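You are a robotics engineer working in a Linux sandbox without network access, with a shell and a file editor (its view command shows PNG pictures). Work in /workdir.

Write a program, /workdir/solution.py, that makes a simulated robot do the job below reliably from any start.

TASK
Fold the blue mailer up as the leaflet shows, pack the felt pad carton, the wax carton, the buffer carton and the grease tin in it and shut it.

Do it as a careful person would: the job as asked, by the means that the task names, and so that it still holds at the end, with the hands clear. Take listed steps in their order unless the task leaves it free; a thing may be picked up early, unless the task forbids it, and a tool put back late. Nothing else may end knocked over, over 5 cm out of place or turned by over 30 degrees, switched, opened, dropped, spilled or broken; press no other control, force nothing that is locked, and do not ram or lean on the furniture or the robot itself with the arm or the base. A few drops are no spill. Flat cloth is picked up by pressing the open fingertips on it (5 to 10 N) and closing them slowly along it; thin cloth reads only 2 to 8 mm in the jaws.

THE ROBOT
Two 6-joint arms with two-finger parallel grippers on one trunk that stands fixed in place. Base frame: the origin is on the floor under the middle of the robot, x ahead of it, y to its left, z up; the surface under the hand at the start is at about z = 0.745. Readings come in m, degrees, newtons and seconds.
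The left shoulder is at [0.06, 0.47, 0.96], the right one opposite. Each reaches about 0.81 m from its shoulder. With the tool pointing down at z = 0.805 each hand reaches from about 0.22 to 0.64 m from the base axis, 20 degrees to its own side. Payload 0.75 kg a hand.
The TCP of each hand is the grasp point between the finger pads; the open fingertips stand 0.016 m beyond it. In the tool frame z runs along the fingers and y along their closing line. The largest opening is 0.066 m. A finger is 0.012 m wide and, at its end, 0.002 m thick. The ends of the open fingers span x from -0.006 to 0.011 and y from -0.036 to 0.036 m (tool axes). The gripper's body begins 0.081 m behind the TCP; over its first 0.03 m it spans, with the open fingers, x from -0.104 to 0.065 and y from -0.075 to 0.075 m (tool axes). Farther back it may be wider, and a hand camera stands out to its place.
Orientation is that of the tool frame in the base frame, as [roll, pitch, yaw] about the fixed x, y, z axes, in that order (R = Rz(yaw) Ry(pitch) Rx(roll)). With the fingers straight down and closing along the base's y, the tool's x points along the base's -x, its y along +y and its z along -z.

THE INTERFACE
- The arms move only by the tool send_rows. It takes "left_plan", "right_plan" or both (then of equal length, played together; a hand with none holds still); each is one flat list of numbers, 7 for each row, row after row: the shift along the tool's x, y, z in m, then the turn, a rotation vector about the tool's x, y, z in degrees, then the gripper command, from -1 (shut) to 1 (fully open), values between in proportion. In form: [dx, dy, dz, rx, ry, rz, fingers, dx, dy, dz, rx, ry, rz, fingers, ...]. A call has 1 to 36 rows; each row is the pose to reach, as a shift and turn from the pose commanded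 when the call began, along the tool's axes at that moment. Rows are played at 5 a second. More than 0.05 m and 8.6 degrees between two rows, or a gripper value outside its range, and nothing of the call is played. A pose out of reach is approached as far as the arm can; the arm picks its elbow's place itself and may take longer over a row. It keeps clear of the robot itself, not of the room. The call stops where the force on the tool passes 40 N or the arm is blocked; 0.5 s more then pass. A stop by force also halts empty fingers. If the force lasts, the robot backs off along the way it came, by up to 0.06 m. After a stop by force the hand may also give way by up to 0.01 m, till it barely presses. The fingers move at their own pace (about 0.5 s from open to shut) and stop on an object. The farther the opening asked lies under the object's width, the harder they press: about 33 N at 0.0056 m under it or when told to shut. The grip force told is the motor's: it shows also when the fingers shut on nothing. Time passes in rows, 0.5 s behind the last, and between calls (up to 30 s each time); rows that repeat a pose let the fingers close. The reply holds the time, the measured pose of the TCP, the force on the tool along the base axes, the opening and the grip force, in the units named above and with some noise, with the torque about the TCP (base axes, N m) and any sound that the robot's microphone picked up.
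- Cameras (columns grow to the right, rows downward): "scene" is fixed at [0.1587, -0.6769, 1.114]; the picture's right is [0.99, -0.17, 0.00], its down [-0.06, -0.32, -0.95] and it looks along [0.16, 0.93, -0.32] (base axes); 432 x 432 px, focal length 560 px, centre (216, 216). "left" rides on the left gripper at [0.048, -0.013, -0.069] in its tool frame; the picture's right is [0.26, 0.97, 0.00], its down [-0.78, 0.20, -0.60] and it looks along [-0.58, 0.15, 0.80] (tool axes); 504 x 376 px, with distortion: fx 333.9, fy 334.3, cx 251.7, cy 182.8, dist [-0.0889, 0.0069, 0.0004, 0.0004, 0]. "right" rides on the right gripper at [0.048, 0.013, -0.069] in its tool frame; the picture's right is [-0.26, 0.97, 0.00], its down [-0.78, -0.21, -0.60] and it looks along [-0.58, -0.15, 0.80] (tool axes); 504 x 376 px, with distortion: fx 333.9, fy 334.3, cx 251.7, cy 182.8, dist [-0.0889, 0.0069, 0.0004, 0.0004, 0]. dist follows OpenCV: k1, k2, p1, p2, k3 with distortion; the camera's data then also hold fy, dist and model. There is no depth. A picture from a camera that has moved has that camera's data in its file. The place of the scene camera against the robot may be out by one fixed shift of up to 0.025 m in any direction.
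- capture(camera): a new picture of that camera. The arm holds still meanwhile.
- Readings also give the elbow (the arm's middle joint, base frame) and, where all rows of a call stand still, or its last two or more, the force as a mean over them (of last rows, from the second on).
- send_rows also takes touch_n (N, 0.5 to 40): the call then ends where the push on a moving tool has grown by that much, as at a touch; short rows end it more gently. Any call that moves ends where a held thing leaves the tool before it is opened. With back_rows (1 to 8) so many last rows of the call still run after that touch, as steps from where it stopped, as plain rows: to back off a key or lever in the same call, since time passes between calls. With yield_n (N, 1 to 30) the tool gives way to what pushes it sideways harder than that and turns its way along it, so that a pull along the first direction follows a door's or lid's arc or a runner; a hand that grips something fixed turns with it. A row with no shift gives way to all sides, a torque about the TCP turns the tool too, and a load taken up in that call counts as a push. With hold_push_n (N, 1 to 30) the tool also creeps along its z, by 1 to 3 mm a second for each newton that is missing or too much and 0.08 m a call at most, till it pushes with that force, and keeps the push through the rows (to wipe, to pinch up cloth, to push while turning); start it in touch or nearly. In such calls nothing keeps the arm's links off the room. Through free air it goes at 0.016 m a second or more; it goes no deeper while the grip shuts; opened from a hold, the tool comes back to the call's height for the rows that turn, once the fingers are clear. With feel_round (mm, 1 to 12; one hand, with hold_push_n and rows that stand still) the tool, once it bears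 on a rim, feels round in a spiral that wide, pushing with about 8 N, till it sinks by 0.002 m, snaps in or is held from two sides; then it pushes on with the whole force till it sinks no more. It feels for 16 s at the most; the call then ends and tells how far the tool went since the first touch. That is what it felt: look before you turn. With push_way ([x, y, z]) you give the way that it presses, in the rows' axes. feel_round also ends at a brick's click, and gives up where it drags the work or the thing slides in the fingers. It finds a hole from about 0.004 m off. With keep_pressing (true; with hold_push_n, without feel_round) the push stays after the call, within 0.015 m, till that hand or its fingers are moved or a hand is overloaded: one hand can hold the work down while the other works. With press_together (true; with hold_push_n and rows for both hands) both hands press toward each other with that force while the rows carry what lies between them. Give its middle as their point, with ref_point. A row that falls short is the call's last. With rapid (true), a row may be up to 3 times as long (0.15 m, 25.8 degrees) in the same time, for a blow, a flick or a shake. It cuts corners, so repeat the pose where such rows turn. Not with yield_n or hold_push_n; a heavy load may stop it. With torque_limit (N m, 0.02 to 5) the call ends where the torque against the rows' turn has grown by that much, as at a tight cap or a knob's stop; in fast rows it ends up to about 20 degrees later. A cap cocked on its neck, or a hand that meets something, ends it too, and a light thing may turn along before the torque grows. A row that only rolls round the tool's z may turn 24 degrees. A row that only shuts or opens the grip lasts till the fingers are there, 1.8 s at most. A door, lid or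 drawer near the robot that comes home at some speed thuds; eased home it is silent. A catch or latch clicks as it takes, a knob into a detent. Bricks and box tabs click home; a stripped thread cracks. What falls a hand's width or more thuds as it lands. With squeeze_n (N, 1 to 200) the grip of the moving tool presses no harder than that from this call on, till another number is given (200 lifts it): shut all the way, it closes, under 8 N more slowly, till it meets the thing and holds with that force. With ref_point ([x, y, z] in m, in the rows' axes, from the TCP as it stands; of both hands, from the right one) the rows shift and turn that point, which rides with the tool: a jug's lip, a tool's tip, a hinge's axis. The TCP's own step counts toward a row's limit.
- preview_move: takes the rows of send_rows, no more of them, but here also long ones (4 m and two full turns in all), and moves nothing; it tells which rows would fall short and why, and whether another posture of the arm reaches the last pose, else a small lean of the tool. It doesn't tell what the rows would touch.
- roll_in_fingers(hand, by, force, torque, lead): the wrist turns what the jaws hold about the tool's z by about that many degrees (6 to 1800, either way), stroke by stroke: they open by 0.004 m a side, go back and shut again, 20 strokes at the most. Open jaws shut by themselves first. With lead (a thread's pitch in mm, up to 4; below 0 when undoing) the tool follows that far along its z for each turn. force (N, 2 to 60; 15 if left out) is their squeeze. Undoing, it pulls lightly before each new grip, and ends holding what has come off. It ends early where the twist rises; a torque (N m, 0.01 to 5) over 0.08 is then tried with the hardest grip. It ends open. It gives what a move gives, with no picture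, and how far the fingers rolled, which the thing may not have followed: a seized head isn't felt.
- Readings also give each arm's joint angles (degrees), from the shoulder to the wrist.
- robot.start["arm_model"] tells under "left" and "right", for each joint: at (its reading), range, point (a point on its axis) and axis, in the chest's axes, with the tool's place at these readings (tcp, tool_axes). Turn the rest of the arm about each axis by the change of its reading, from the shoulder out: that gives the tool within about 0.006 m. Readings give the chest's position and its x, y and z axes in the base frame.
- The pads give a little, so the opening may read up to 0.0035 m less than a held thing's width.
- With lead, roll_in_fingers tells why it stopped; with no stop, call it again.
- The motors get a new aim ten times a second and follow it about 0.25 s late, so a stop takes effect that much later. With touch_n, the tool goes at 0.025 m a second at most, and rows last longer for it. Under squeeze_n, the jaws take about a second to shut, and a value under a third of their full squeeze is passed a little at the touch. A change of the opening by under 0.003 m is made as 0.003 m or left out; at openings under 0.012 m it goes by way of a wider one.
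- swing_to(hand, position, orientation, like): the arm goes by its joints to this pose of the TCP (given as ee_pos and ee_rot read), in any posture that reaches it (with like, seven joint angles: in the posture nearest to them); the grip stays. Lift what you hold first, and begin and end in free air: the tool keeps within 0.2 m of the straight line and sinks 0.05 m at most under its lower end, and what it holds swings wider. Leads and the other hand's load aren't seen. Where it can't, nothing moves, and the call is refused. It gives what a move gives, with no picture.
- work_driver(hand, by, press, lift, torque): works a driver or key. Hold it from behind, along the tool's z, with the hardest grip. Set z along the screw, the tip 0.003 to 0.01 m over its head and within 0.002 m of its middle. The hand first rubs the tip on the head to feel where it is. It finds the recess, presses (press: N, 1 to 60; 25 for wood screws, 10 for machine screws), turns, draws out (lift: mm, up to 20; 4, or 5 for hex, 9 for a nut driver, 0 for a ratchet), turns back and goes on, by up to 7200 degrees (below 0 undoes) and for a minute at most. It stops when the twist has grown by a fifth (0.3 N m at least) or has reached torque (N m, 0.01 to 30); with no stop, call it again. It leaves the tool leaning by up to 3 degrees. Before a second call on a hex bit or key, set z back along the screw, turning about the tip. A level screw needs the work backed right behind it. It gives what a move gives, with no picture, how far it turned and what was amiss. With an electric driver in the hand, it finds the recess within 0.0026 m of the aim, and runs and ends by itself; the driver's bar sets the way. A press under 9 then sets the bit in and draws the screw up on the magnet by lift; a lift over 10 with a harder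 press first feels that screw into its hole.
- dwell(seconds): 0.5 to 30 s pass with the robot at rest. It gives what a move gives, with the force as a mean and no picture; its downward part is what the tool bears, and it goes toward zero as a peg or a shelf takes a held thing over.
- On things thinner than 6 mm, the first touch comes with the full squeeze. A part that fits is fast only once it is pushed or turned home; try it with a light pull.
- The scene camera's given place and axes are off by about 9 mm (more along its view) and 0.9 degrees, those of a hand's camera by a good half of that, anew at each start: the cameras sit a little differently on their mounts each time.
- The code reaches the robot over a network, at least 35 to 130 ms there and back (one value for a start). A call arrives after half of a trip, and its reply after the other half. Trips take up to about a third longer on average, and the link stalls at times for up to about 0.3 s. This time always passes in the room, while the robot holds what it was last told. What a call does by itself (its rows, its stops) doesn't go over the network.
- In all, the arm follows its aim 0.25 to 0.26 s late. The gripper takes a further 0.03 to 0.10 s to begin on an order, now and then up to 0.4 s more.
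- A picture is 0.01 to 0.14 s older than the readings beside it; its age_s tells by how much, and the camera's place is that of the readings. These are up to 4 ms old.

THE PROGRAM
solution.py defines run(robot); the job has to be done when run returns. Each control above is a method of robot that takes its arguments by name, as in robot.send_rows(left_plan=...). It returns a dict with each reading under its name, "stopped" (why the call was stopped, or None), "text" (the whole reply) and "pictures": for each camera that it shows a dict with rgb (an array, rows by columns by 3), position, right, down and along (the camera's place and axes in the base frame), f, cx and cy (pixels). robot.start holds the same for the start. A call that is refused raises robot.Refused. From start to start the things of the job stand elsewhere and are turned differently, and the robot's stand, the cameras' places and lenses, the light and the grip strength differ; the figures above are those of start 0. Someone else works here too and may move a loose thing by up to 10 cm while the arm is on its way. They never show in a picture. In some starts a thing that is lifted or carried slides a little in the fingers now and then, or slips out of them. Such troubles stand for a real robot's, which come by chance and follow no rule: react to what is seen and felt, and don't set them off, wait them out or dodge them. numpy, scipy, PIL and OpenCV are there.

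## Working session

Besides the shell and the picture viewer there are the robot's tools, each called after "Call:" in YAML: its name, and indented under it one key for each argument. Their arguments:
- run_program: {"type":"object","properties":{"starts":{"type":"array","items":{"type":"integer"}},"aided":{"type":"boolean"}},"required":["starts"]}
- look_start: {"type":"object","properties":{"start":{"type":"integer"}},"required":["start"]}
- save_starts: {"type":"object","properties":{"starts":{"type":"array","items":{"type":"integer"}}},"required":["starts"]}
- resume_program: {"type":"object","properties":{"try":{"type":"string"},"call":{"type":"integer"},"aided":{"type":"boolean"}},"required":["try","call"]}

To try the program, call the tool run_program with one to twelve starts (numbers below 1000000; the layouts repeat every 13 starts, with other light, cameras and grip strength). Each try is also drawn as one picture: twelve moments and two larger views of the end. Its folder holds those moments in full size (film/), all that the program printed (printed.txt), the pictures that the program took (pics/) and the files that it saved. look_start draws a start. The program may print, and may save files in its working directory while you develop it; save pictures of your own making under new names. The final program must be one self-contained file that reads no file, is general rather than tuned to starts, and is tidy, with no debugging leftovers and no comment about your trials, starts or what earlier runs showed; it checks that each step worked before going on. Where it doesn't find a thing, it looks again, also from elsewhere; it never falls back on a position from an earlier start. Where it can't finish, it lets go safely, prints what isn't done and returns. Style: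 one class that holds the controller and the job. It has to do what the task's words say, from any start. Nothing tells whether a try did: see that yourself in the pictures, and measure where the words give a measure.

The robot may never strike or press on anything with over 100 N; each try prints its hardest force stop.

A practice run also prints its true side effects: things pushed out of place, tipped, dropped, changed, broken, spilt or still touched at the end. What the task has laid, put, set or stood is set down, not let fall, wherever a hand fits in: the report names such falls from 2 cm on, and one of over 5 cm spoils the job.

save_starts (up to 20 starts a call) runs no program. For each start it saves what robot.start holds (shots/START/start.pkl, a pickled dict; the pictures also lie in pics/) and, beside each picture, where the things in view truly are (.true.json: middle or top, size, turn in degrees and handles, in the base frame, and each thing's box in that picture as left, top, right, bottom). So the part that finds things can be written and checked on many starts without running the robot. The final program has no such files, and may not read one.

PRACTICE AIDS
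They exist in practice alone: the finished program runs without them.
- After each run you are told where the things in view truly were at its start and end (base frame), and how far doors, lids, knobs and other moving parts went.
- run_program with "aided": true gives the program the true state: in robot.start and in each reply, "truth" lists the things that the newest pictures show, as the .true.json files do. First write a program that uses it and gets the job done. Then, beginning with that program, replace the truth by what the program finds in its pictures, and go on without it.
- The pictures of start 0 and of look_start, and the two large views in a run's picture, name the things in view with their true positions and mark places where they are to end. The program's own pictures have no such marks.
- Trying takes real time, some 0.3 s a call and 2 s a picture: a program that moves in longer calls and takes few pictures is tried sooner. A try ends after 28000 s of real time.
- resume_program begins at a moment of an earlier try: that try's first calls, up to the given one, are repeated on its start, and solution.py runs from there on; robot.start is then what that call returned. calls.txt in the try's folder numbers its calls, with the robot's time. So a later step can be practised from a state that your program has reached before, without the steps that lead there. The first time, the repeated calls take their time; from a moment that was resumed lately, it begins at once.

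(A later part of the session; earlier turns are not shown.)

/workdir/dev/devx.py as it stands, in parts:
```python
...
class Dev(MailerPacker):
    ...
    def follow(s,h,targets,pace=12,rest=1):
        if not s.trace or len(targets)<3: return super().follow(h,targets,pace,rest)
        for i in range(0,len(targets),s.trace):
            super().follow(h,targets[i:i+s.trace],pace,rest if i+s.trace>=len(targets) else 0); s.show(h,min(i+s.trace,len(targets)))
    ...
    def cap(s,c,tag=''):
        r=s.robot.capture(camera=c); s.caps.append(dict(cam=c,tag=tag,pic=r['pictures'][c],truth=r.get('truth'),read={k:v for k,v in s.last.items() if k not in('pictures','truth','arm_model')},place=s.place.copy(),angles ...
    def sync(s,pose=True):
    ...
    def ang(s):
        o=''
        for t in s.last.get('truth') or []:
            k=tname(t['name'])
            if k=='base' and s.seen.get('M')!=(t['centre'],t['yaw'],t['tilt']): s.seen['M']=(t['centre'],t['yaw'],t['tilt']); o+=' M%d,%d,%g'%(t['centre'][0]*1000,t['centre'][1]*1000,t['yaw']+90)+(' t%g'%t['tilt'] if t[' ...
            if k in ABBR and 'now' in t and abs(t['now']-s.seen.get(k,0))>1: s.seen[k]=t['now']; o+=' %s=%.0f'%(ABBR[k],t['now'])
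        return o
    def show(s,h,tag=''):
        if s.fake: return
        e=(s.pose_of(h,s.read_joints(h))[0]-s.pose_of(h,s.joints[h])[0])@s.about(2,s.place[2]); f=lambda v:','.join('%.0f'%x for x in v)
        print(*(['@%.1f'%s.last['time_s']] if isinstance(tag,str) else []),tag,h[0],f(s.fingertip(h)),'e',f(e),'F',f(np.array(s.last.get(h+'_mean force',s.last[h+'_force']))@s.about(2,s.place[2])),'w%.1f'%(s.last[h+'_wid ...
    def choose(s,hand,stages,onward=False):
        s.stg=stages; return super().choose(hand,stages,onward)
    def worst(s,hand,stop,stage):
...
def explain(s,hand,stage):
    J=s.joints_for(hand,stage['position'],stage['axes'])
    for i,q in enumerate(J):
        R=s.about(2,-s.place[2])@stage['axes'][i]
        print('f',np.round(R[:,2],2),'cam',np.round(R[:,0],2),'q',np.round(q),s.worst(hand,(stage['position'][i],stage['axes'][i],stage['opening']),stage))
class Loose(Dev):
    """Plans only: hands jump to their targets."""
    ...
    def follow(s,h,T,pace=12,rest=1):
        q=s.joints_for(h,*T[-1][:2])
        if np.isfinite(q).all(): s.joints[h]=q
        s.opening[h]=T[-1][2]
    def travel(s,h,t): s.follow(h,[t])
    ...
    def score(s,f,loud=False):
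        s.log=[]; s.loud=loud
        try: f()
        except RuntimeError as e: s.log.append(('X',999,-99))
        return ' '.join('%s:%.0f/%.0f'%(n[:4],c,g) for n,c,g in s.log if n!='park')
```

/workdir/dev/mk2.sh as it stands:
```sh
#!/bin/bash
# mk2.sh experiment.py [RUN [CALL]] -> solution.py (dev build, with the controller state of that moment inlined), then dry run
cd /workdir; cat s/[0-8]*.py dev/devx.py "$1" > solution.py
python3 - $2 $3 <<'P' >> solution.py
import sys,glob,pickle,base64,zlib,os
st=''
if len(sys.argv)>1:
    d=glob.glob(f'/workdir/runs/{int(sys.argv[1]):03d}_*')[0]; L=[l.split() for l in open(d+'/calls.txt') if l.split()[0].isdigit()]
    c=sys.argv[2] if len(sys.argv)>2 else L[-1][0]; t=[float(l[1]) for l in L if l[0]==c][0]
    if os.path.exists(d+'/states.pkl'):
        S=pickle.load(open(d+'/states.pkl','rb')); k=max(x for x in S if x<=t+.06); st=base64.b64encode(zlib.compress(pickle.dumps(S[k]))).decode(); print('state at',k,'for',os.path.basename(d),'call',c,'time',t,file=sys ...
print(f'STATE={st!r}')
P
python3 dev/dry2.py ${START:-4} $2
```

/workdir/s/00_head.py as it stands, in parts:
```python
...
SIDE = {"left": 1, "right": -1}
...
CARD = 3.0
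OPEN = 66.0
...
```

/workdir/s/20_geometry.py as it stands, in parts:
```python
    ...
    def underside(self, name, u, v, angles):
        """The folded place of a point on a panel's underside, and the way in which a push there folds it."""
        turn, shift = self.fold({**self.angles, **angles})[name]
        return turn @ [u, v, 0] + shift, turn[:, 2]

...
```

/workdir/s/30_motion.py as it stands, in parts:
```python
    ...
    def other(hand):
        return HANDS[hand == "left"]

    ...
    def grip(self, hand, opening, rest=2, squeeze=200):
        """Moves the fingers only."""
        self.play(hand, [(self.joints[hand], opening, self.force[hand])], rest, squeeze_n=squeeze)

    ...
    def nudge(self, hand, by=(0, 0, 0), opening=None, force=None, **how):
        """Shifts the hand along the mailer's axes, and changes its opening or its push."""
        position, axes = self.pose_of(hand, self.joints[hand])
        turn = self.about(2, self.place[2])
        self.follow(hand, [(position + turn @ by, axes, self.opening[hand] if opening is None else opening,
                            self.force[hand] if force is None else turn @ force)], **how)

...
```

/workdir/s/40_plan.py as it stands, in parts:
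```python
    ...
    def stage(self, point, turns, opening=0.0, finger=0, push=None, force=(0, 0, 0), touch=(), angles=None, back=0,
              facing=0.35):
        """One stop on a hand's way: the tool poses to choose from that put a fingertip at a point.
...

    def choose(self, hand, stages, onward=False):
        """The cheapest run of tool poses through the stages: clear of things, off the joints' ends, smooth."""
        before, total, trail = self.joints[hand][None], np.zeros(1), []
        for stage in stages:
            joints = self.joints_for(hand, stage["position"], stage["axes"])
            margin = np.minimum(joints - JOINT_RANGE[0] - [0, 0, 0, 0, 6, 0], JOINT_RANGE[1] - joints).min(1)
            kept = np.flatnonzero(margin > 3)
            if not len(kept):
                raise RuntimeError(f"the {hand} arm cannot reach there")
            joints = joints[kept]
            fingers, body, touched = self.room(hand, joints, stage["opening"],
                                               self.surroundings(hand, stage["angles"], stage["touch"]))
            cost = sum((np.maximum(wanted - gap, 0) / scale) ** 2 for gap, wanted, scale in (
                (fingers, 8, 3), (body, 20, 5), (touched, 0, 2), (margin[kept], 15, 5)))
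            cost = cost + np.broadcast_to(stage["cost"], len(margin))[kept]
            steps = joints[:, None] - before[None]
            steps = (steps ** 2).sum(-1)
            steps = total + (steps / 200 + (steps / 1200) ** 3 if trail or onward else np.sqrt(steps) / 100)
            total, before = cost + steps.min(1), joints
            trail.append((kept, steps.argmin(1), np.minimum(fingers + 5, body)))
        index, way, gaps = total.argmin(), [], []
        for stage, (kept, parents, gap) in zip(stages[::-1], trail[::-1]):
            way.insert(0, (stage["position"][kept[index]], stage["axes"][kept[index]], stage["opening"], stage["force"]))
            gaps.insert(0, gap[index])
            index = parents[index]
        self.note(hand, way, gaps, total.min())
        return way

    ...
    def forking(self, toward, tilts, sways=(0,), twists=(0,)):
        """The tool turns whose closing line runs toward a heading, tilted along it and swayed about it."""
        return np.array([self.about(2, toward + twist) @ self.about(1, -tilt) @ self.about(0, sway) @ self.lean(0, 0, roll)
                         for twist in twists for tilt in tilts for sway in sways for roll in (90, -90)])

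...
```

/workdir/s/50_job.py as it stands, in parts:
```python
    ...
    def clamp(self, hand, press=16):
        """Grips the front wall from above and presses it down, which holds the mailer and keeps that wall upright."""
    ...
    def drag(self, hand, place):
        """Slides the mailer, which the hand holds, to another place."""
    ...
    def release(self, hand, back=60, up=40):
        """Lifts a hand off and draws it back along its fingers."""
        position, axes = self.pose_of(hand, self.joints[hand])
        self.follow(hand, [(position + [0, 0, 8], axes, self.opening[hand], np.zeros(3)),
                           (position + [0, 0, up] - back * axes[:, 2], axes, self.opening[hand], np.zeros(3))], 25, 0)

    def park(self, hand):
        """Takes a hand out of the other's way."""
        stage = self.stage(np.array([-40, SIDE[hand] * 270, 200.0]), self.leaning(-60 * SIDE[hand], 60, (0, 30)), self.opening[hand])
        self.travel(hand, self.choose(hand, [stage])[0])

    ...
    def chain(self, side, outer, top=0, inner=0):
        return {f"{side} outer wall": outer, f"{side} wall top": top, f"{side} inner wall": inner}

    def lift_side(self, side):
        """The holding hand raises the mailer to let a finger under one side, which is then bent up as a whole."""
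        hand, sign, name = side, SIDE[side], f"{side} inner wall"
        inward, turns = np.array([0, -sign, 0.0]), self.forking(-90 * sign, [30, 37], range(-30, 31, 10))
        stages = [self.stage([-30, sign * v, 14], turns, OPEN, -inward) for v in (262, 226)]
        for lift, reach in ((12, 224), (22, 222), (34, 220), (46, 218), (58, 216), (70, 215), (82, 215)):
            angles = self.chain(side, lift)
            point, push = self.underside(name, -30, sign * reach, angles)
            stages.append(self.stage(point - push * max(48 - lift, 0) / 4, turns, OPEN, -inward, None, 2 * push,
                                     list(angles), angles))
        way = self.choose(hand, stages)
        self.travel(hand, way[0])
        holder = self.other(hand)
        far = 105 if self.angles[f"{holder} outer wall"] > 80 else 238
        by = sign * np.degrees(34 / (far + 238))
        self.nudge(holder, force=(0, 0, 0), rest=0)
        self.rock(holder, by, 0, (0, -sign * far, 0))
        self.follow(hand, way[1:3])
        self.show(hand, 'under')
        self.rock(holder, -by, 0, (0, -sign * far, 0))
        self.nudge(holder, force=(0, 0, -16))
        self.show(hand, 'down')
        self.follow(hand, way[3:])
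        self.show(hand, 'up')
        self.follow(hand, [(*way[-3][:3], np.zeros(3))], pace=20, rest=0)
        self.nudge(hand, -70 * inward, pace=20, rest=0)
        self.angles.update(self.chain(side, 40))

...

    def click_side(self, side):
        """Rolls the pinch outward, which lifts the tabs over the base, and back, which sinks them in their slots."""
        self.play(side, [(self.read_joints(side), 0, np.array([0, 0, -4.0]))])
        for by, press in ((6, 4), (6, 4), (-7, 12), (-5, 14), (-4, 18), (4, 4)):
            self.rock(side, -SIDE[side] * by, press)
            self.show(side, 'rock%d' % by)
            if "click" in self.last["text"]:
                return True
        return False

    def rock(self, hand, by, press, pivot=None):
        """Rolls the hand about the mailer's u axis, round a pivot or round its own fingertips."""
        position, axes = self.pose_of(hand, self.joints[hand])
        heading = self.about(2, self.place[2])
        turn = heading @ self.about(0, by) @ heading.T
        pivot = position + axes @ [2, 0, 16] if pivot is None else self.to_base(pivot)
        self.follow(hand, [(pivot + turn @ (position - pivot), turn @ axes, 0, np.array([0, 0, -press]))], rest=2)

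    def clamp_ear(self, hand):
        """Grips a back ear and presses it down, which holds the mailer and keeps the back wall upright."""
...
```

```bash
cd /workdir; cp s/50_job.py dev/old_job_74.py
python3 - <<'P'
import re
p='s/50_job.py'; t=open(p).read()
a=t.index('    def lift_side'); b=t.index('    def click_side')
new='''    def crease_side(self, side):
        """Gets a finger under one side, bends it up, and creases its wall top in a pinch, clear of the ears."""
        hand, sign, name = side, SIDE[side], f"{side} inner wall"
        inward, toward, sways = np.array([0, -sign, 0.0]), -90 * sign, range(-20, 21, 10)
        turns, touch = self.forking(toward, [33], sways), list(self.chain(side, 0))
        stages = [self.stage([-15, sign * v, 14], turns, OPEN, -inward) for v in (262, 226)]
        for lift, reach in ((12, 224), (22, 222), (34, 220), (46, 216)):
            angles = self.chain(side, lift)
            point, push = self.underside(name, -15, sign * reach, angles)
            stages.append(self.stage(point - push * max(48 - lift, 0) / 4, turns, OPEN, -inward, None, 2 * push, touch, angles))
        for outer, top, reach, opening in ((55, 0, 205, 30), (57, 0, 165.5, 14), (57, 0, 165.5, 0), (72, 0, 165.5, 0),
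                                           (82, 0, 165.5, 0), (72, 20, 165.5, 0), (55, 45, 165.5, 0), (35, 72, 165.5, 0),
                                           (20, 94, 165.5, 0), (9, 114, 165.5, 0), (25, 92, 165.5, 0), (45, 66, 165.5, 0),
                                           (45, 66, 165.5, 24), (45, 60, 255, 24)):
            angles = self.chain(side, outer, top)
            point, push = self.underside(name, -15, sign * reach, angles)
            self_force = self.underside(f"{side} outer wall", 0, 0, angles)[1] * (3 if top == 0 else -3 * (opening == 0))
            stages.append(self.stage(point + push * CARD / 2, self.forking(toward, [90 - outer - top], sways), opening,
                                     force=self_force, touch=touch, angles=angles))
        way = self.choose(hand, stages, rigid=True)
        self.travel(hand, way[0])
        holder = self.other(hand)
        far = 105 if self.angles[f"{holder} outer wall"] > 80 else 238
        by = sign * np.degrees(34 / (far + 238))
        self.nudge(holder, force=(0, 0, 0), rest=0)
        self.rock(holder, by, 0, (0, -sign * far, 0))
        self.follow(hand, way[1:3])
        self.rock(holder, -by, 0, (0, -sign * far, 0))
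        self.nudge(holder, force=(0, 0, -16))
        self.follow(hand, way[3:8])
        self.grip(hand, 0, 3)
        self.show(hand, 'pinch')
        self.follow(hand, way[8:18], pace=8)
        self.grip(hand, 24, 3)
        self.follow(hand, way[19:], pace=20)
        self.angles.update(self.chain(side, 42, 58))

    def roll_side(self, side):
        """One finger stands the outer wall up while the other rolls the inner wall down; both end pinching them."""
        hand, sign = side, SIDE[side]
        inward, toward, sways = np.array([0, -sign, 0.0]), -90 * sign, range(-30, 31, 10)
        touch = [*self.chain(side, 0), f"{side} front ear", f"{side} back ear"]
        stages = []
        for v, height, tilt, opening, outer, top, inner, push in (
                (215, 26, 55, 66, 42, 58, 0, 0), (175, 24, 55, 66, 52, 62, 0, 1), (140, 24, 55, 66, 68, 70, 0, 2),
                (118, 24, 55, 66, 78, 80, 0, 3), (105.5, 24, 52, 66, 90, 78, 0, 6), (105.5, 20, 40, 62, 90, 88, 15, 4),
                (105.5, 16, 30, 58, 90, 88, 25, 3), (105.5, 15, 20, 50, 90, 88, 38, 2), (105.5, 15, 10, 40, 90, 88, 50, 1),
                (105.5, 15, 2, 32, 90, 88, 60, 0), (105.5, 15, -4, 26, 90, 88, 66, 0)):
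            stages.append(self.stage(np.array([0, sign * v, height]), self.forking(toward, [tilt], sways), opening, -inward,
                                     None, push * inward - [0, 0, 3 * (inner > 0)], touch if stages else (),
                                     self.chain(side, outer, top, inner)))
        way = self.choose(hand, stages)
        self.travel(hand, way[0])
        self.follow(hand, way[1:], pace=8)
        self.grip(hand, 0, 3)

'''
open(p,'w').write(t[:a]+new+t[b:])
p='s/40_plan.py'; t=open(p).read()
t=t.replace("def choose(self, hand, stages, onward=False):","def choose(self, hand, stages, onward=False, rigid=False):")
t=t.replace("""            total, before = cost""","""            if rigid and trail:
                steps = steps + 1e6 * (kept[:, None] != trail[-1][0])
            total, before = cost""")
open(p,'w').write(t)
p='dev/devx.py'; t=open(p).read()
t=t.replace("def choose(s,hand,stages,onward=False):\n        s.stg=stages; return super().choose(hand,stages,onward)","def choose(s,hand,stages,*a,**k):\n        s.stg=stages; return super().choose(hand,stages,*a,**k)")
open(p,'w').write(t)
P
cat > dev/e38.py <<'P'
def exp(s):
    d=Loose(s.robot); h='right'; d.angles['back wall']=82; J=copy.deepcopy(d.joints); p0=d.place.copy()
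    for pl in [(395,156,8),(445,65,-20),(420,65,-20),(420,100,-10),(445,100,-20),(445,30,-20),(400,100,0),(445,65,-30),(470,100,-10)]:
        d.joints=copy.deepcopy(J); d.place=np.array(pl,float); d.angles.update(d.chain(h,0))
        def f():
            d.park('right'); d.clamp('left'); d.crease_side(h); d.roll_side(h)
        print(pl,d.score(f,pl[:2]==(445,65)))
P
dev/mk2.sh dev/e38.py 71 184
```

```text
(395, 156, 8) clam:2/40 X:999/-99
choose r cost 0 gap 40 | 0/0/120
choose l cost 1 gap 40 33 | -90/20/0 -90/20/0
choose r cost 307 gap 9 16 18 29 40 40 39 8 8 8 7 8 8 8 1 -15 2 8 7 40 | 56/38/-62 58/40/-64 -39/26/42 -35/25/38 fw:b[ -7 -50 -95] -14 rfe:f 2
choose r cost 89 gap 14 26 26 26 29 24 17 11 17 15 13 | 55/60/-71 55/60/-71 31/36/-36 -11/20/12
(445, 65, -20) clam:1/33 crea:307/-15 roll:89/11
(420, 65, -20) clam:1/33 crea:358/-15 roll:100/3
(420, 100, -10) clam:1/40 X:999/-99
(445, 100, -20) clam:1/33 X:999/-99
(445, 30, -20) clam:1/33 crea:591/-22 roll:88/7
(400, 100, 0) clam:1/40 crea:1000222/-15 roll:168/-11
choose r cost 0 gap 40 | 0/0/135
choose l cost 1 gap 40 33 | -90/20/0 -90/20/0
(445, 65, -30) clam:1/33 X:999/-99
(470, 100, -10) clam:1/33 X:999/-99
dry ok: robot 0 s, cpu 1.3 s, max rotvec step 0.0state at 342.4 for 071_start4 call 184 time 342.4
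```

```bash
cd /workdir; cat > dev/e38.py <<'P'
def exp(s):
    d=Loose(s.robot); h='right'; d.angles['back wall']=82; J=copy.deepcopy(d.joints); p0=d.place.copy()
    for hd in (-50,-35,-20,-5,10):
      for x in (360,400,440):
        o=[]
        for y in (-40,0,40,80,120):
            d.joints=copy.deepcopy(J); d.place=np.array((x,y,hd),float); d.angles.update(d.chain(h,0))
            def f():
                d.park('right'); d.clamp('left'); d.crease_side(h); d.roll_side(h)
            d.score(f); o.append(' '.join('%4.0f'%min(c,9999) for n,c,g in d.log[1:]).ljust(15))
        print(hd,x,' | '.join(o))
P
dev/mk2.sh dev/e38.py 71 184
```

```text
-50 360    1  553  680  |    1  534  659  |    1  472  576  |    1  444  572  |    1 9999  587 
-50 400    1  558  284  |    1  531  279  |    1  460  278  |    1 9999  255  |    1  999      
-50 440    2  446  108  |    1  416   98  |    1  378   98  |    1  999       |    1  999      
-35 360    1  888  354  |    1  718  354  |    1  593  358  |    1  554  369  |    1  999      
-35 400    1  575  196  |    1  532  194  |    1  414  150  |    1  773  145  |    1  999      
-35 440    1  438   96  |    1  377   91  |    1  285   90  |    1  999       |    1  999      
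-20 360    1  732  308  |    1  734  296  |    1  636  287  |    1  529  282  |    1  999      
-20 400    1  725  239  |    1  725  165  |    1  547  158  |    1  411  157  |    1  999      
-20 440    1  652   94  |    1  619   89  |    1  406   90  |    1  999       |    1  999      
-5 360    1  597  264  |    1  596  258  |    1  584  250  |    1  457  251  |    1 9999  238 
-5 400    1  562  244  |    1  562  216  |    1  477  214  |    1  366  218  |    1  999      
-5 440    1  429  205  |    1  400  194  |    1  353  193  |    1 9999  170  |    1  999      
10 360    1  335  203  |    1  340  189  |    1  332  161  |    1  317  133  |    2  309  137 
10 400    1  301  143  |    1  302  143  |    1  299  118  |    1  296  106  |    1  286  105 
10 440    1  286  100  |    1  286   95  |    1  286   92  |    1  268   87  |    1  999      
dry ok: robot 0 s, cpu 9.5 s, max rotvec step 0.0state at 342.4 for 071_start4 call 184 time 342.4
```

```bash
cd /workdir; cat > dev/e38.py <<'P'
def exp(s):
    d=Loose(s.robot); h='right'; d.angles['back wall']=82; J=copy.deepcopy(d.joints); p0=d.place.copy()
    for pl in ((400,40,10),(440,40,-30)):
        d.joints=copy.deepcopy(J); d.place=np.array(pl,float); d.angles.update(d.chain(h,0))
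        d.score(lambda:(d.park('right'), d.clamp('left'), d.crease_side(h)),True)
        for i in (0,7,10,13,15):
            st=d.stg[i]; print(i); explain(d,h,{**st,'position':st['position'][2:8],'axes':st['axes'][2:8]})
P
dev/mk2.sh dev/e38.py 71 184
```

```text
choose r cost 0 gap 40 | 117/22/-57
choose l cost 1 gap 40 33 | -90/20/-0 -90/20/-0
choose r cost 299 gap 40 40 40 40 40 40 38 -1 -1 -1 -1 -1 -1 -1 -1 -6 -1 -1 -1 13 | 72/34/105 73/36/104 -59/20/-120 -56/18/-123 fw:b[  28   69 -103] -5 rfe:b[ 33  28 -75] -2
0
f [ 0.17  0.54 -0.83] cam [-0.98  0.09 -0.15] q [ 22.  28. 114.  67.  33. -30.] row:f 42 rwt:f 42
f [ 0.17  0.54 -0.83] cam [ 0.98 -0.09  0.15] q [ 22.  27. 115.  68.  32. 149.] row:f 42 rwt:f 42
f [ 0.    0.54 -0.84] cam [-1.  0.  0.] q [ 20.  32. 105.  55.  45. -19.] row:f 42 rwt:f 42
f [ 0.    0.54 -0.84] cam [1. 0. 0.] q [ 20.  31. 106.  55.  45. 160.] row:f 42 rwt:f 42
f [-0.17  0.54 -0.83] cam [-0.98 -0.09  0.15] q [ 19.  37.  95.  48.  59. -13.] row:f 42 rwt:f 42
f [-0.17  0.54 -0.83] cam [ 0.98  0.09 -0.15] q [ 19.  37.  96.  48.  58. 167.] row:f 42 rwt:f 42
7
f [ 0.17  0.54 -0.83] cam [-0.98  0.09 -0.15] q [ 34.  29. 105.  60.  30. -10.] riw:b[ 30   0 -63] 1 rfe:f 21
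f [ 0.17  0.54 -0.83] cam [ 0.98 -0.09  0.15] q [ 35.  29. 106.  60.  29. 170.] riw:b[ 21   0 -55] 9 rfe:f 21
f [ 0.    0.54 -0.84] cam [-1.  0.  0.] q [32. 33. 96. 52. 44. -4.] riw:b[ 43   0 -57] 7 rfe:f 21
f [ 0.    0.54 -0.84] cam [1. 0. 0.] q [ 32.  33.  97.  52.  43. 176.] riw:b[ 26   0 -57] 7 rfe:f 21
f [-0.17  0.54 -0.83] cam [-0.98 -0.09  0.15] q [31. 39. 86. 48. 58.  0.] riw:b[ 20   0 -55] 10 rw:b[-78  39 -79] 17
f [-0.17  0.54 -0.83] cam [ 0.98  0.09 -0.15] q [ 31.  38.  87.  48.  58. 180.] riw:b[ 59   0 -68] -4 rw:b[ 82 -45 -88] 17
10
f [ 0.17  0.14 -0.98] cam [-0.98  0.02 -0.17] q [46. 33. 87.  7. 46. 43.] riw:b[ 30   0 -63] 1 rfe:f 9
f [ 0.17  0.14 -0.98] cam [ 0.98 -0.02  0.17] q [  47.   33.   88.    7.   45. -137.] rfe:f 9 riw:b[ 21   0 -55] 9
f [ 0.    0.14 -0.99] cam [-1.  0.  0.] q [44. 38. 77. 15. 59. 36.] rw:b[-99  24 -93] 3 riw:b[ 43   0 -57] 7
f [ 0.    0.14 -0.99] cam [1. 0. 0.] q [  44.   38.   78.   15.   59. -144.] riw:b[ 26   0 -57] 7 rfe:f 9
f [-0.17  0.14 -0.98] cam [-0.98 -0.02  0.17] q [41. 45. 65. 20. 73. 32.] rw:b[ -78   13 -106] -9 riw:b[ 20   0 -55] 10
f [-0.17  0.14 -0.98] cam [ 0.98  0.02 -0.17] q [  42.   44.   67.   20.   73. -148.] riw:b[ 59   0 -68] -4 rfe:f 11
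13
f [ 0.17 -0.29 -0.94] cam [-0.98 -0.05 -0.17] q [ 51.  42.  78. -14.  65.  54.] riw:b[ 30   0 -63] 1 rw:b[-117    2  -93] 5
f [ 0.17 -0.29 -0.94] cam [0.98 0.05 0.17] q [  51.   42.   79.  -14.   64. -125.] riw:b[ 21   0 -55] 9 fw:f 23
f [-0.   -0.29 -0.96] cam [-1.  0. -0.] q [48. 47. 67. -6. 76. 48.] rw:b[ -96    2 -112] -16 lid:b[ -99   21 -140] -0
f [-0.   -0.29 -0.96] cam [ 1.  0. -0.] q [  48.   47.   68.   -6.   76. -132.] riw:b[ 26   0 -57] 7 lid:b[ 89 -51 -42] 24
f [-0.17 -0.29 -0.94] cam [-0.98  0.05  0.17] q [45. 54. 54.  0. 89. 43.] rw:b[ -73    6 -116] -16 lid:b[ -71   26 -139] 4
f [-0.17 -0.29 -0.94] cam [ 0.98 -0.05 -0.17] q [  46.   54.   55.    1.   89. -136.] riw:b[ 59   0 -68] -4 lid:b[  76  -40 -110] 11
15
f [ 0.17 -0.54 -0.83] cam [-0.98 -0.09 -0.15] q [ 54.  53.  67. -23.  79.  57.] fw:b[  28   69 -103] -5 rfe:b[ 33  28 -75] -2
f [ 0.17 -0.54 -0.83] cam [0.98 0.09 0.15] q [  54.   53.   68.  -23.   78. -122.] fw:b[ -25  -65 -100] -8 rfe:f 2
f [-0.   -0.54 -0.84] cam [-1.  0. -0.] q [ 51.  59.  54. -16.  90.  51.] rw:b[ -91    2 -120] -20 lid:b[ -91    3 -121] -19
f [-0.   -0.54 -0.84] cam [ 1.  0. -0.] q [  51.   59.   55.  -16.   90. -128.] rbe:b[ 61 -23 -66] -2 rfe:f 2
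f [-0.17 -0.54 -0.83] cam [-0.98  0.09  0.15] q [ 49.  69.  35. -10. 105.  47.] rw:b[ -67   -2 -117] -20 lid:b[ -66    9 -125] -13
f [-0.17 -0.54 -0.83] cam [ 0.98 -0.09 -0.15] q [  49.   67.   38.  -10.  104. -133.] rbe:b[ 40 -22 -74] -8 riw:b[ 59   0 -68] -4
choose r cost 0 gap 40 | 0/0/135
choose l cost 1 gap 40 33 | -90/20/0 -90/20/0
choose r cost 350 gap -15 -5 -4 8 30 40 31 8 8 8 7 8 8 8 1 -15 2 8 7 40 | 56/38/-62 58/40/-64 -39/26/42 -35/25/38 fw:b[ -7 -50 -95] -14 rfe:f 2
0
f [ 0.17  0.54 -0.83] cam [-0.98  0.09 -0.15] q [  53.   17.  137. -128.   10. -135.] row:f 42 rwt:f 42
f [ 0.17  0.54 -0.83] cam [ 0.98 -0.09  0.15] q [  54.   17.  137. -126.   10.   44.] row:f 42 rwt:f 42
f [ 0.    0.54 -0.84] cam [-1.  0.  0.] q [ 45.  17. 136. 136.   8. -47.] row:f 42 rwt:f 42
f [ 0.    0.54 -0.84] cam [ 1. -0.  0.] q [ 46.  17. 136. 139.   8. 131.] row:f 42 rwt:f 42
f [-0.17  0.54 -0.83] cam [-0.98 -0.09  0.15] q [ 38.  18. 134.  99.  19. -16.] row:f 42 rwt:f 42
f [-0.17  0.54 -0.83] cam [ 0.98  0.09 -0.15] q [ 39.  18. 134. 100.  19. 163.] row:f 42 rwt:f 42
7
f [ 0.17  0.54 -0.83] cam [-0.98  0.09 -0.15] q [ 54.  24. 115. -41.  10. 138.] riw:b[ 30   0 -63] 1 rfe:f 21
f [ 0.17  0.54 -0.83] cam [ 0.98 -0.09  0.15] q [ 55.  24. 115. -42.  10. -41.] riw:b[ 21   0 -55] 9 rfe:f 21
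f [ 0.    0.54 -0.84] cam [-1.  0.  0.] q [ 48.  24. 115.  37.   9.  56.] riw:b[ 37   0 -57] 7 rfe:f 21
f [ 0.    0.54 -0.84] cam [ 1. -0.  0.] q [  49.   24.  115.   36.    9. -123.] riw:b[ 38   0 -57] 7 rfe:f 21
f [-0.17  0.54 -0.83] cam [-0.98 -0.09  0.15] q [ 43.  26. 112.  64.  21.  26.] riw:b[ 20   0 -55] 10 rw:b[-78  39 -79] 17
f [-0.17  0.54 -0.83] cam [ 0.98  0.09 -0.15] q [  43.   25.  113.   64.   20. -154.] riw:b[ 59   0 -68] -4 rw:b[ 82 -45 -88] 17
10
f [ 0.17  0.14 -0.98] cam [-0.98  0.02 -0.17] q [55. 35. 84. -5. 52. 97.] riw:b[ 30   0 -63] 1 rfe:f 9
f [ 0.17  0.14 -0.98] cam [ 0.98 -0.02  0.17] q [ 55.  35.  84.  -5.  52. -82.] rfe:f 9 riw:b[ 21   0 -55] 9
f [ 0.    0.14 -0.99] cam [-1.  0.  0.] q [50. 35. 82.  9. 53. 85.] rw:b[-99  24 -93] 3 riw:b[ 43   0 -57] 7
f [ 0.    0.14 -0.99] cam [ 1. -0.  0.] q [ 51.  35.  83.   9.  53. -94.] riw:b[ 26   0 -57] 7 rfe:f 9
f [-0.17  0.14 -0.98] cam [-0.98 -0.02  0.17] q [46. 37. 80. 21. 57. 74.] rw:b[ -78   13 -106] -9 riw:b[ 20   0 -55] 10
f [-0.17  0.14 -0.98] cam [ 0.98  0.02 -0.17] q [  47.   37.   81.   21.   56. -105.] riw:b[ 59   0 -68] -4 rfe:f 11
13
f [ 0.17 -0.29 -0.94] cam [-0.98 -0.05 -0.17] q [55. 47. 68. -3. 81. 92.] riw:b[ 30   0 -63] 1 rw:b[-117    2  -93] 5
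f [ 0.17 -0.29 -0.94] cam [0.98 0.05 0.17] q [ 55.  47.  68.  -3.  81. -87.] riw:b[ 21   0 -55] 9 fw:f 23
f [-0.   -0.29 -0.96] cam [-1.  0. -0.] q [51. 48. 66.  5. 82. 87.] rw:b[ -96    2 -112] -16 lid:b[ -99   21 -140] -0
f [-0.   -0.29 -0.96] cam [ 1. -0. -0.] q [ 51.  48.  66.   6.  82. -93.] riw:b[ 38   0 -57] 7 lid:b[ 89 -51 -42] 24
f [-0.17 -0.29 -0.94] cam [-0.98  0.05  0.17] q [47. 49. 64. 14. 84. 82.] rw:b[ -73    6 -116] -16 lid:b[ -71   26 -139] 4
f [-0.17 -0.29 -0.94] cam [ 0.98 -0.05 -0.17] q [ 47.  49.  64.  14.  84. -97.] riw:b[ 59   0 -68] -4 lid:b[  76  -40 -110] 11
15
f [ 0.17 -0.54 -0.83] cam [-0.98 -0.09 -0.15] q [ 55.  63.  47.  -4. 102.  88.] fw:b[  28   69 -103] -5 rfe:b[ 33  28 -75] -2
f [ 0.17 -0.54 -0.83] cam [0.98 0.09 0.15] q [ 56.  63.  47.  -4. 102. -91.] fw:b[ -25  -65 -100] -8 rfe:f 2
f [-0.   -0.54 -0.84] cam [-1.  0. -0.] q [ 51.  64.  44.   4. 104.  87.] rw:b[ -91    2 -120] -20 lid:b[ -91    3 -121] -19
f [-0.   -0.54 -0.84] cam [ 1. -0. -0.] q [ 52.  64.  44.   4. 104. -93.] rbe:b[ 61 -23 -66] -2 rfe:f 2
f [-0.17 -0.54 -0.83] cam [-0.98  0.09  0.15] q [ 48.  66.  41.  12. 106.  86.] rw:b[ -67   -2 -117] -20 lid:b[ -66    9 -125] -13
f [-0.17 -0.54 -0.83] cam [ 0.98 -0.09 -0.15] q [ 48.  66.  41.  12. 106. -93.] rbe:b[ 40 -22 -74] -8 riw:b[ 59   0 -68] -4
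dry ok: robot 0 s, cpu 0.8 s, max rotvec step 0.0state at 342.4 for 071_start4 call 184 time 342.4
```

```bash
cd /workdir; cp s/50_job.py dev/old_job_splint.py
python3 - <<'P'
old=open('dev/old_job_74.py').read(); p='s/50_job.py'; t=open(p).read()
lift=old[old.index('    def lift_side'):old.index('    def roll_side')]
a=t.index('    def crease_side'); b=t.index('    def roll_side')
new='''    def crease_side(self, side):
        """Pushes a side over close to its wall top, and draws it down outward so that this crease is set hard."""
        hand, sign, name = side, SIDE[side], f"{side} inner wall"
        inward, toward = np.array([0, -sign, 0.0]), -90 * sign
        touch = [*self.chain(side, 0), f"{side} front ear", f"{side} back ear"]
        turns = self.forking(toward, [30, 37, 45], range(-30, 31, 10), range(-20, 21, 10))
        stages = []
        for outer, top, reach, opening, force in (
                (14, 0, 255, 0, (0, 0)), (18, 0, 228, 0, (0, 0)), (30, 0, 224, 0, (0, 1)), (44, 0, 220, 0, (1, 1)),
                (58, 0, 210, 10, (1, 0)), (70, 0, 198, 24, (2, 0)), (80, 0, 191, 36, (2, 0)), (90, 0, 190, 36, (4, 0)),
                (91, 15, 190, 36, (10, -3)), (91, 35, 190, 36, (10, -7)), (91, 58, 190, 36, (6, -10)),
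                (78, 76, 190, 36, (1, -12)), (62, 94, 190, 36, (2, -12)), (48, 108, 190, 36, (3, -12)),
                (34, 120, 190, 36, (3, -12)), (40, 70, 190, 36, (0, 0)), (30, 40, 200, 36, (0, 0))):
            angles = self.chain(side, outer, top)
            point, push = self.underside(name, -20, sign * reach, angles)
            stages.append(self.stage(point, turns if len(stages) < 5 else self.forking(toward, [37, 45], range(-30, 31, 10)),
                                     opening, inward, push if len(stages) > 3 else None, force[0] * inward + [0, 0, force[1]],
                                     touch, angles if len(stages) > 3 else self.chain(side, 60), facing=-1))
        way = self.choose(hand, stages)
        self.travel(hand, way[0])
        self.follow(hand, way[1:8])
        self.nudge(self.other(hand), force=-6 * inward + [0, 0, -20], rest=0)
        self.follow(hand, way[8:11], pace=4)
        self.nudge(self.other(hand), force=-2 * inward + [0, 0, -14], rest=0)
        self.follow(hand, way[11:15], pace=5)
        self.follow(hand, way[15:])
        self.angles.update(self.chain(side, 42, 58))

'''
open(p,'w').write(t[:a]+lift+new+t[b:])
P
cat > dev/e36.py <<'P'
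def exp(s):
    s.cap('scene'); s.sync(); print(s.ang()); h="right"
    if s.fake: s.angles["back wall"]=84
    s.lift_side(h); s.sync()
    s.drag('left',(445,65,-20)); s.cap('scene'); s.sync(); s.show('left','drag')
    s.trace=1
    s.crease_side(h); s.cap('scene'); s.show(h,'creased'); s.trace=2
    s.roll_side(h); s.cap('left'); s.show(h,'pinch')
    if s.click_side(h): return
    s.grip('left',44); s.release('left',50,10); s.cap('scene'); s.sync(); print(s.ang())
    s.clamp_ear('left'); s.cap('scene'); s.click_side(h)
P
sed -i "/self.show(hand, 'under')/d;/self.show(hand, 'down')/d;/self.show(hand, 'up')/d" s/50_job.py
dev/mk2.sh dev/e36.py 71 184
```

```text
lift_side r cost 8 gap 40 40 40 40 40 40 40 40 40 | 90/37/90 90/37/90 90/37/90 90/37/90
crease_side r cost 22 gap 27 29 40 40 39 39 28 16 25 18 9 19 23 32 34 40 40 | 109/52/63 104/46/80 90/45/90 104/46/80 rw:b[-95  31 -85] 11 fw:f 37
roll_side r cost 100 gap 14 26 26 26 29 24 17 11 17 13 3 | 55/60/-71 55/60/-71 31/36/-36 -11/20/12 left:b[  18  -80 -124] 13 fw:f 15

clamp_ear l cost 1 gap 35 18 | -53/28/47 -53/28/47
dry ok: robot 89 s, cpu 1.4 s, max rotvec step 7.7state at 342.4 for 071_start4 call 184 time 342.4
```

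Call:
resume_program:
  try: "071_start4"
  call: 184
  aided: true

```text
start 4: the program ran to its end; ended at 443 s after 70 calls; force stops 0; side effects: spares box left back ear is still touched; spares box right side is still touched; spares box right inner is still touched; picture: runs/075_start4/film.png
truly, at the start (base frame, m): blue mailer middle [0.386, 0.152, 0.746], turned -84.0 degrees; felt pad carton middle [0.424, -0.345, 0.763], turned -169.0 degrees; blue mailer inside top [0.389, 0.152, 0.748], turned -84.0 degrees; wax carton middle [0.411, -0.278, 0.763], turned -169.0 degrees; buffer carton middle [0.398, -0.213, 0.763], turned -169.0 degrees; grease tin middle [0.343, -0.153, 0.763], turned -169.0 degrees; blue mailer front wall middle [0.292, 0.143, 0.746], turned to 0.0 degrees (shut 90.0, open 0.0); blue mailer right front ear middle [0.306, 0.016, 0.746], turned to -0.0 degrees (shut 90.0, open 0.0); blue mailer right outer wall middle [0.399, 0.017, 0.746], turned to 0.0 degrees (shut 90.0, open 0.0); blue mailer right wall top middle [0.402, -0.019, 0.746], turned to 0.0 degrees (shut 90.0, open 0.0); blue mailer back wall middle [0.479, 0.161, 0.746], turned to -0.0 degrees (shut 90.0, open 0.0); spares board middle [0.405, -0.249, 0.749], turned -169.0 degrees; blue mailer right back ear middle [0.49, 0.034, 0.746], turned to 0.0 degrees (shut 90.0, open 0.0); blue mailer left front ear middle [0.281, 0.27, 0.746], turned to -0.0 degrees (shut 90.0, open 0.0); blue mailer right inner wall middle [0.406, -0.054, 0.746], turned to 0.0 degrees (shut 90.0, open 0.0); blue mailer left outer wall middle [0.372, 0.287, 0.746], turned to 0.0 degrees (shut 90.0, open 0.0)
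truly, at the end (base frame, m): blue mailer middle [0.444, 0.068, 0.747], turned -110.0 degrees; felt pad carton middle [0.424, -0.345, 0.763], turned -169.0 degrees; blue mailer inside top [0.448, 0.067, 0.748], turned -110.0 degrees; wax carton middle [0.391, -0.301, 0.763], turned -169.0 degrees; buffer carton middle [0.417, -0.23, 0.763], turned -141.0 degrees; grease tin middle [0.367, -0.219, 0.763], turned -164.0 degrees; blue mailer right outer wall middle [0.409, -0.029, 0.779], turned to 90.3 degrees (shut 90.0, open 0.0); blue mailer right inner wall middle [0.411, -0.023, 0.782], turned to 107.9 degrees (shut 90.0, open 0.0); blue mailer left back ear middle [0.51, 0.153, 0.777], turned to 84.4 degrees (shut 90.0, open 0.0); blue mailer right wall top middle [0.41, -0.025, 0.813], turned to 72.2 degrees (shut 90.0, open 0.0); blue mailer left front ear middle [0.447, 0.178, 0.778], turned to 80.3 degrees (shut 90.0, open 0.0); blue mailer left outer wall middle [0.491, 0.196, 0.747], turned to 0.1 degrees (shut 90.0, open 0.0); blue mailer left lid wing middle [0.55, 0.149, 0.872], turned to -31.1 degrees (shut 90.0, open 0.0); blue mailer left inner wall middle [0.515, 0.263, 0.748], turned to 0.7 degrees (shut 90.0, open 0.0); blue mailer front wall middle [0.386, 0.089, 0.779], turned to 88.9 degrees (shut 90.0, open 0.0); blue mailer right lid wing middle [0.459, -0.061, 0.872], turned to 1.0 degrees (shut 90.0, open 0.0)
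truly, parts that move: blue mailer front wall turns from 90 (shut) to 0 (open) degrees: 0 at the start, 0 to 90.4 on the way, 88.9 at the end; blue mailer right front ear turns from 90 (shut) to 0 (open) degrees: -0 at the start, -0 to 90.1 on the way, 84.8 at the end; blue mailer right outer wall turns from 90 (shut) to 0 (open) degrees: 0 at the start, 0 to 90.4 on the way, 90.3 at the end; blue mailer right wall top turns from 90 (shut) to 0 (open) degrees: 0 at the start, 0 to 75.9 on the way, 72.2 at the end; blue mailer back wall turns from 90 (shut) to 0 (open) degrees: -0 at the start, -0 to 83.2 on the way, 83.2 at the end; blue mailer right back ear turns from 90 (shut) to 0 (open) degrees: 0 at the start, 0 to 94.6 on the way, 89.8 at the end; blue mailer left front ear turns from 90 (shut) to 0 (open) degrees: -0 at the start, -0 to 80.4 on the way, 80.3 at the end; blue mailer right inner wall turns from 90 (shut) to 0 (open) degrees: 0 at the start, 0 to 121.2 on the way, 107.9 at the end
 M395,156,8 fw=88 lfe=80 lbe=77 bw=82 rfe=82 rbe=80
@366.2 drag l -61,32,45 e -2,3,-3 F -2,0,13 w2.3  M442,65,-20 riw=1 rfe=84 row=32 lw=-31
1 r -20,-223,38 e 1,0,0 F -3,-6,3 w0.0 
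2 r -21,-209,60 e -1,-0,0 F -1,-1,-6 w0.0  row=34
3 r -21,-190,80 e -1,-1,-0 F 0,-1,-6 w0.0  row=46 rfe=86
4 r -22,-167,86 e -1,-1,0 F -3,-6,3 w9.7  riw=3 row=56
5 r -21,-148,82 e -1,-0,1 F -4,-8,4 w23.5  row=68 rfe=88 rbe=83
6 r -21,-137,75 e -0,-2,1 F -4,-8,4 w35.4  row=76 rbe=86
7 r -24,-119,74 e -4,0,-1 F 4,7,-4 w35.4  row=87 rfe=89 rbe=89
1 r -28,-109,75 e -7,3,1 F -3,-11,5 w35.2  riw=7 row=90 rbe=91
2 r -27,-103,70 e -7,2,-1 F -3,-10,6 w35.5  M442,65,-20 riw=11 rbe=92
3 r -28,-97,64 e -8,1,-2 F -2,-5,9 w36.3  rbe=95
1 r -27,-113,56 e -7,-1,-6 F 0,5,4 w36.4  row=73 fw=90 riw=10 rbe=85
2 r -26,-130,52 e -6,-1,-5 F -5,-7,11 w36.4  row=60 riw=7 rfe=88 rbe=81
3 r -26,-142,44 e -6,0,-3 F -1,-3,14 w36.5  riw=2 row=47 rbe=77
4 r -26,-161,23 e -6,-8,-13 F -0,-4,8 w35.4  M443,65,-20 riw=3 row=20 rfe=83 rbe=74
@390.5 creased r -22,-187,47 e -2,-0,-3 F 4,6,-5 w35.5  rwt=60 riw=2 row=35
2 r -2,-118,54 e -2,2,2 F -1,-4,2 w66.0  M443,64,-20 rwt=74 row=71 bw=77
4 r -1,-83,55 e -1,2,4 F -3,-17,8 w66.0  M443,65,-20 rwt=69 row=90 riw=3
6 r 2,-78,37 e 2,2,6 F -1,-13,10 w56.6  M444,66,-19 riw=62 rwt=53
8 r 1,-83,23 e 1,2,5 F 1,1,7 w38.9  M445,67,-19 riw=98 row=89 rwt=47 bw=78
10 r 1,-89,18 e 1,3,4 F -1,1,9 w28.4  riw=109 rwt=49 bw=79
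@414.3 pinch r 1,-94,18 e 1,-2,4 F -2,-10,12 w16.2  riw=116 row=90 rwt=54 bw=80
@416.9 rock6 r 1,-96,18 e 0,-2,-0 F 2,9,4 w8.3  riw=121 rwt=58 bw=82
@418.2 rock6 r 1,-96,18 e 0,-1,-1 F 3,11,3 w9.3  M445,67,-19
@419.6 rock-7 r 0,-98,17 e -1,-3,-1 F -2,-11,14 w8.3  M444,67,-19 riw=115 rwt=65
@420.8 rock-5 r -0,-98,17 e -1,-4,-2 F -3,-14,17 w9.0  riw=109 rwt=71 bw=83
@421.9 rock-4 r -0,-99,16 e -1,-5,-3 F -4,-21,20 w11.6  M445,67,-19 riw=104 rwt=76
@423.6 rock4 r -0,-98,16 e -1,-4,-2 F 2,10,3 w8.9  riw=110 rwt=70
 M446,68,-20 rbe=90
@436.9 rock6 r -3,-99,16 e -0,1,-1 F 4,14,0 w8.3  M446,69,-20 lbe=84
@438.3 rock6 r -4,-99,16 e -1,1,-1 F 4,16,-0 w9.6  M445,69,-20 riw=112 rwt=68
@439.6 rock-7 r -4,-101,15 e -1,-1,-2 F -1,-7,12 w8.3  M444,68,-20 riw=110 rwt=70
@440.8 rock-5 r -5,-101,15 e -2,-1,-2 F -2,-9,14 w8.8  rwt=71
@442.0 rock-4 r -5,-102,14 e -2,-2,-3 F -3,-16,19 w10.6  riw=108 rwt=73
@443.2 rock4 r -4,-101,14 e -1,-1,-3 F 3,13,2 w8.8  M444,68,-20
```

```bash
cd /workdir
cat > dev/e39.py <<'P'
def exp(s):
    h="right"; s.cap('left'); s.show(h,'start')
    s.nudge('left',force=(0,0,-6)); s.show(h,'holder 6')
    for sq in (14,9):
        s.grip(h,0,4,sq); s.show(h,'sq%d'%sq)
        for by,press in ((5,3),(-5,6),(-5,8),(5,3)):
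            s.rock(h,-SIDE[h]*by,press); s.show(h,'rock%d'%by)
    s.cap('left'); s.cap('scene'); s.show(h,'end')
P
dev/mk2.sh dev/e39.py 75; tail -1 runs/075_start4/calls.txt
```

```text
dry ok: robot 13 s, cpu 0.4 s, max rotvec step 6.5
254 443.2 s send_rowsstate at 443.2 for 075_start4 call 254 time 443.2
```

Call:
resume_program:
  try: "075_start4"
  call: 254
  aided: true

```text
start 4: the program ran to its end; ended at 458 s after 14 calls; force stops 0; side effects: spares box left back ear is still touched; spares box right side is still touched; spares box right inner is still touched; picture: runs/076_start4/film.png
truly, at the start (base frame, m): blue mailer middle [0.386, 0.152, 0.746], turned -84.0 degrees; felt pad carton middle [0.424, -0.345, 0.763], turned -169.0 degrees; blue mailer inside top [0.389, 0.152, 0.748], turned -84.0 degrees; wax carton middle [0.411, -0.278, 0.763], turned -169.0 degrees; buffer carton middle [0.398, -0.213, 0.763], turned -169.0 degrees; grease tin middle [0.343, -0.153, 0.763], turned -169.0 degrees; blue mailer front wall middle [0.292, 0.143, 0.746], turned to 0.0 degrees (shut 90.0, open 0.0); blue mailer right front ear middle [0.306, 0.016, 0.746], turned to -0.0 degrees (shut 90.0, open 0.0); blue mailer right outer wall middle [0.399, 0.017, 0.746], turned to 0.0 degrees (shut 90.0, open 0.0); blue mailer right wall top middle [0.402, -0.019, 0.746], turned to 0.0 degrees (shut 90.0, open 0.0); blue mailer back wall middle [0.479, 0.161, 0.746], turned to -0.0 degrees (shut 90.0, open 0.0); spares board middle [0.405, -0.249, 0.749], turned -169.0 degrees; blue mailer right back ear middle [0.49, 0.034, 0.746], turned to 0.0 degrees (shut 90.0, open 0.0); blue mailer left front ear middle [0.281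, 0.27, 0.746], turned to -0.0 degrees (shut 90.0, open 0.0); blue mailer right inner wall middle [0.406, -0.054, 0.746], turned to 0.0 degrees (shut 90.0, open 0.0); blue mailer left outer wall middle [0.372, 0.287, 0.746], turned to 0.0 degrees (shut 90.0, open 0.0)
truly, at the end (base frame, m): blue mailer middle [0.445, 0.07, 0.748], turned -110.0 degrees; felt pad carton middle [0.424, -0.345, 0.763], turned -169.0 degrees; blue mailer inside top [0.449, 0.069, 0.749], turned -110.0 degrees; wax carton middle [0.391, -0.301, 0.763], turned -169.0 degrees; buffer carton middle [0.417, -0.23, 0.763], turned -141.0 degrees; grease tin middle [0.367, -0.219, 0.763], turned -164.0 degrees; blue mailer right outer wall middle [0.409, -0.026, 0.781], turned to 90.2 degrees (shut 90.0, open 0.0); blue mailer right inner wall middle [0.412, -0.02, 0.783], turned to 100.0 degrees (shut 90.0, open 0.0); blue mailer right front ear middle [0.378, -0.011, 0.781], turned to 89.8 degrees (shut 90.0, open 0.0); blue mailer left back ear middle [0.512, 0.155, 0.777], turned to 85.4 degrees (shut 90.0, open 0.0); blue mailer right wall top middle [0.411, -0.022, 0.814], turned to 80.3 degrees (shut 90.0, open 0.0); blue mailer left front ear middle [0.449, 0.181, 0.778], turned to 80.3 degrees (shut 90.0, open 0.0); blue mailer left outer wall middle [0.492, 0.198, 0.747], turned to 0.8 degrees (shut 90.0, open 0.0); blue mailer left wall top middle [0.505, 0.231, 0.747], turned to 0.7 degrees (shut 90.0, open 0.0); blue mailer left lid wing middle [0.552, 0.152, 0.872], turned to -31.1 degrees (shut 90.0, open 0.0); blue mailer left inner wall middle [0.517, 0.264, 0.748], turned to 0.7 degrees (shut 90.0, open 0.0)
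truly, parts that move: blue mailer front wall turns from 90 (shut) to 0 (open) degrees: 0 at the start, 0 to 90.4 on the way, 88.9 at the end; blue mailer right front ear turns from 90 (shut) to 0 (open) degrees: -0 at the start, -0 to 92.7 on the way, 89.8 at the end; blue mailer right outer wall turns from 90 (shut) to 0 (open) degrees: 0 at the start, 0 to 90.4 on the way, 90.2 at the end; blue mailer right wall top turns from 90 (shut) to 0 (open) degrees: 0 at the start, 0 to 119.2 on the way, 80.3 at the end; blue mailer back wall turns from 90 (shut) to 0 (open) degrees: -0 at the start, -0 to 85.7 on the way, 83.2 at the end; blue mailer right back ear turns from 90 (shut) to 0 (open) degrees: 0 at the start, 0 to 100.1 on the way, 89.8 at the end; blue mailer left front ear turns from 90 (shut) to 0 (open) degrees: -0 at the start, -0 to 80.4 on the way, 80.3 at the end; blue mailer right inner wall turns from 90 (shut) to 0 (open) degrees: 0 at the start, 0 to 121.2 on the way, 100 at the end
@443.2 start r -4,-101,14 e -1,-1,-3 F 3,13,2 w8.8  M444,68,-20 row=90 riw=108 rfe=90 lbe=84 rwt=72 rbe=90 lfe=80
@444.3 holder 6 r -4,-101,14 e -1,-1,-2 F 2,11,-1 w8.7 
@445.9 sq14 r -4,-101,14 e -1,-1,-3 F 3,14,0 w9.0 
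@447.1 rock5 r -4,-101,14 e -1,-0,-3 F 4,15,-1 w8.6 
@448.2 rock-5 r -4,-101,15 e -1,-1,-2 F -2,-12,6 w9.0  riw=103 rwt=77
@449.4 rock-5 r -5,-100,16 e -2,0,-1 F -3,-15,8 w10.7  M445,71,-21 t1 riw=101 lbe=86 rwt=79
@451.1 rock5 r -5,-98,14 e -2,2,-3 F 3,17,-2 w9.0  M445,71,-21
@452.6 sq9 r -5,-98,14 e -2,2,-2 F 3,17,-1 w9.1  M445,71,-21 t1
@453.8 rock5 r -6,-98,15 e -3,2,-2 F 4,18,-2 w8.9  M444,71,-21 t1
@455.0 rock-5 r -5,-100,16 e -2,1,-1 F -3,-10,5 w9.2  M445,70,-20 t1 riw=100 rwt=80 low=1 heard: click, click
@456.7 rock-5 r -5,-100,14 e -2,-0,-3 F -2,-9,7 w11.6 
@458.3 rock5 r -5,-99,13 e -2,1,-4 F 3,12,-2 w9.2 
@458.3 end r -5,-99,13 e -2,1,-4 F 3,12,-2 w9.2  lw=-31
```

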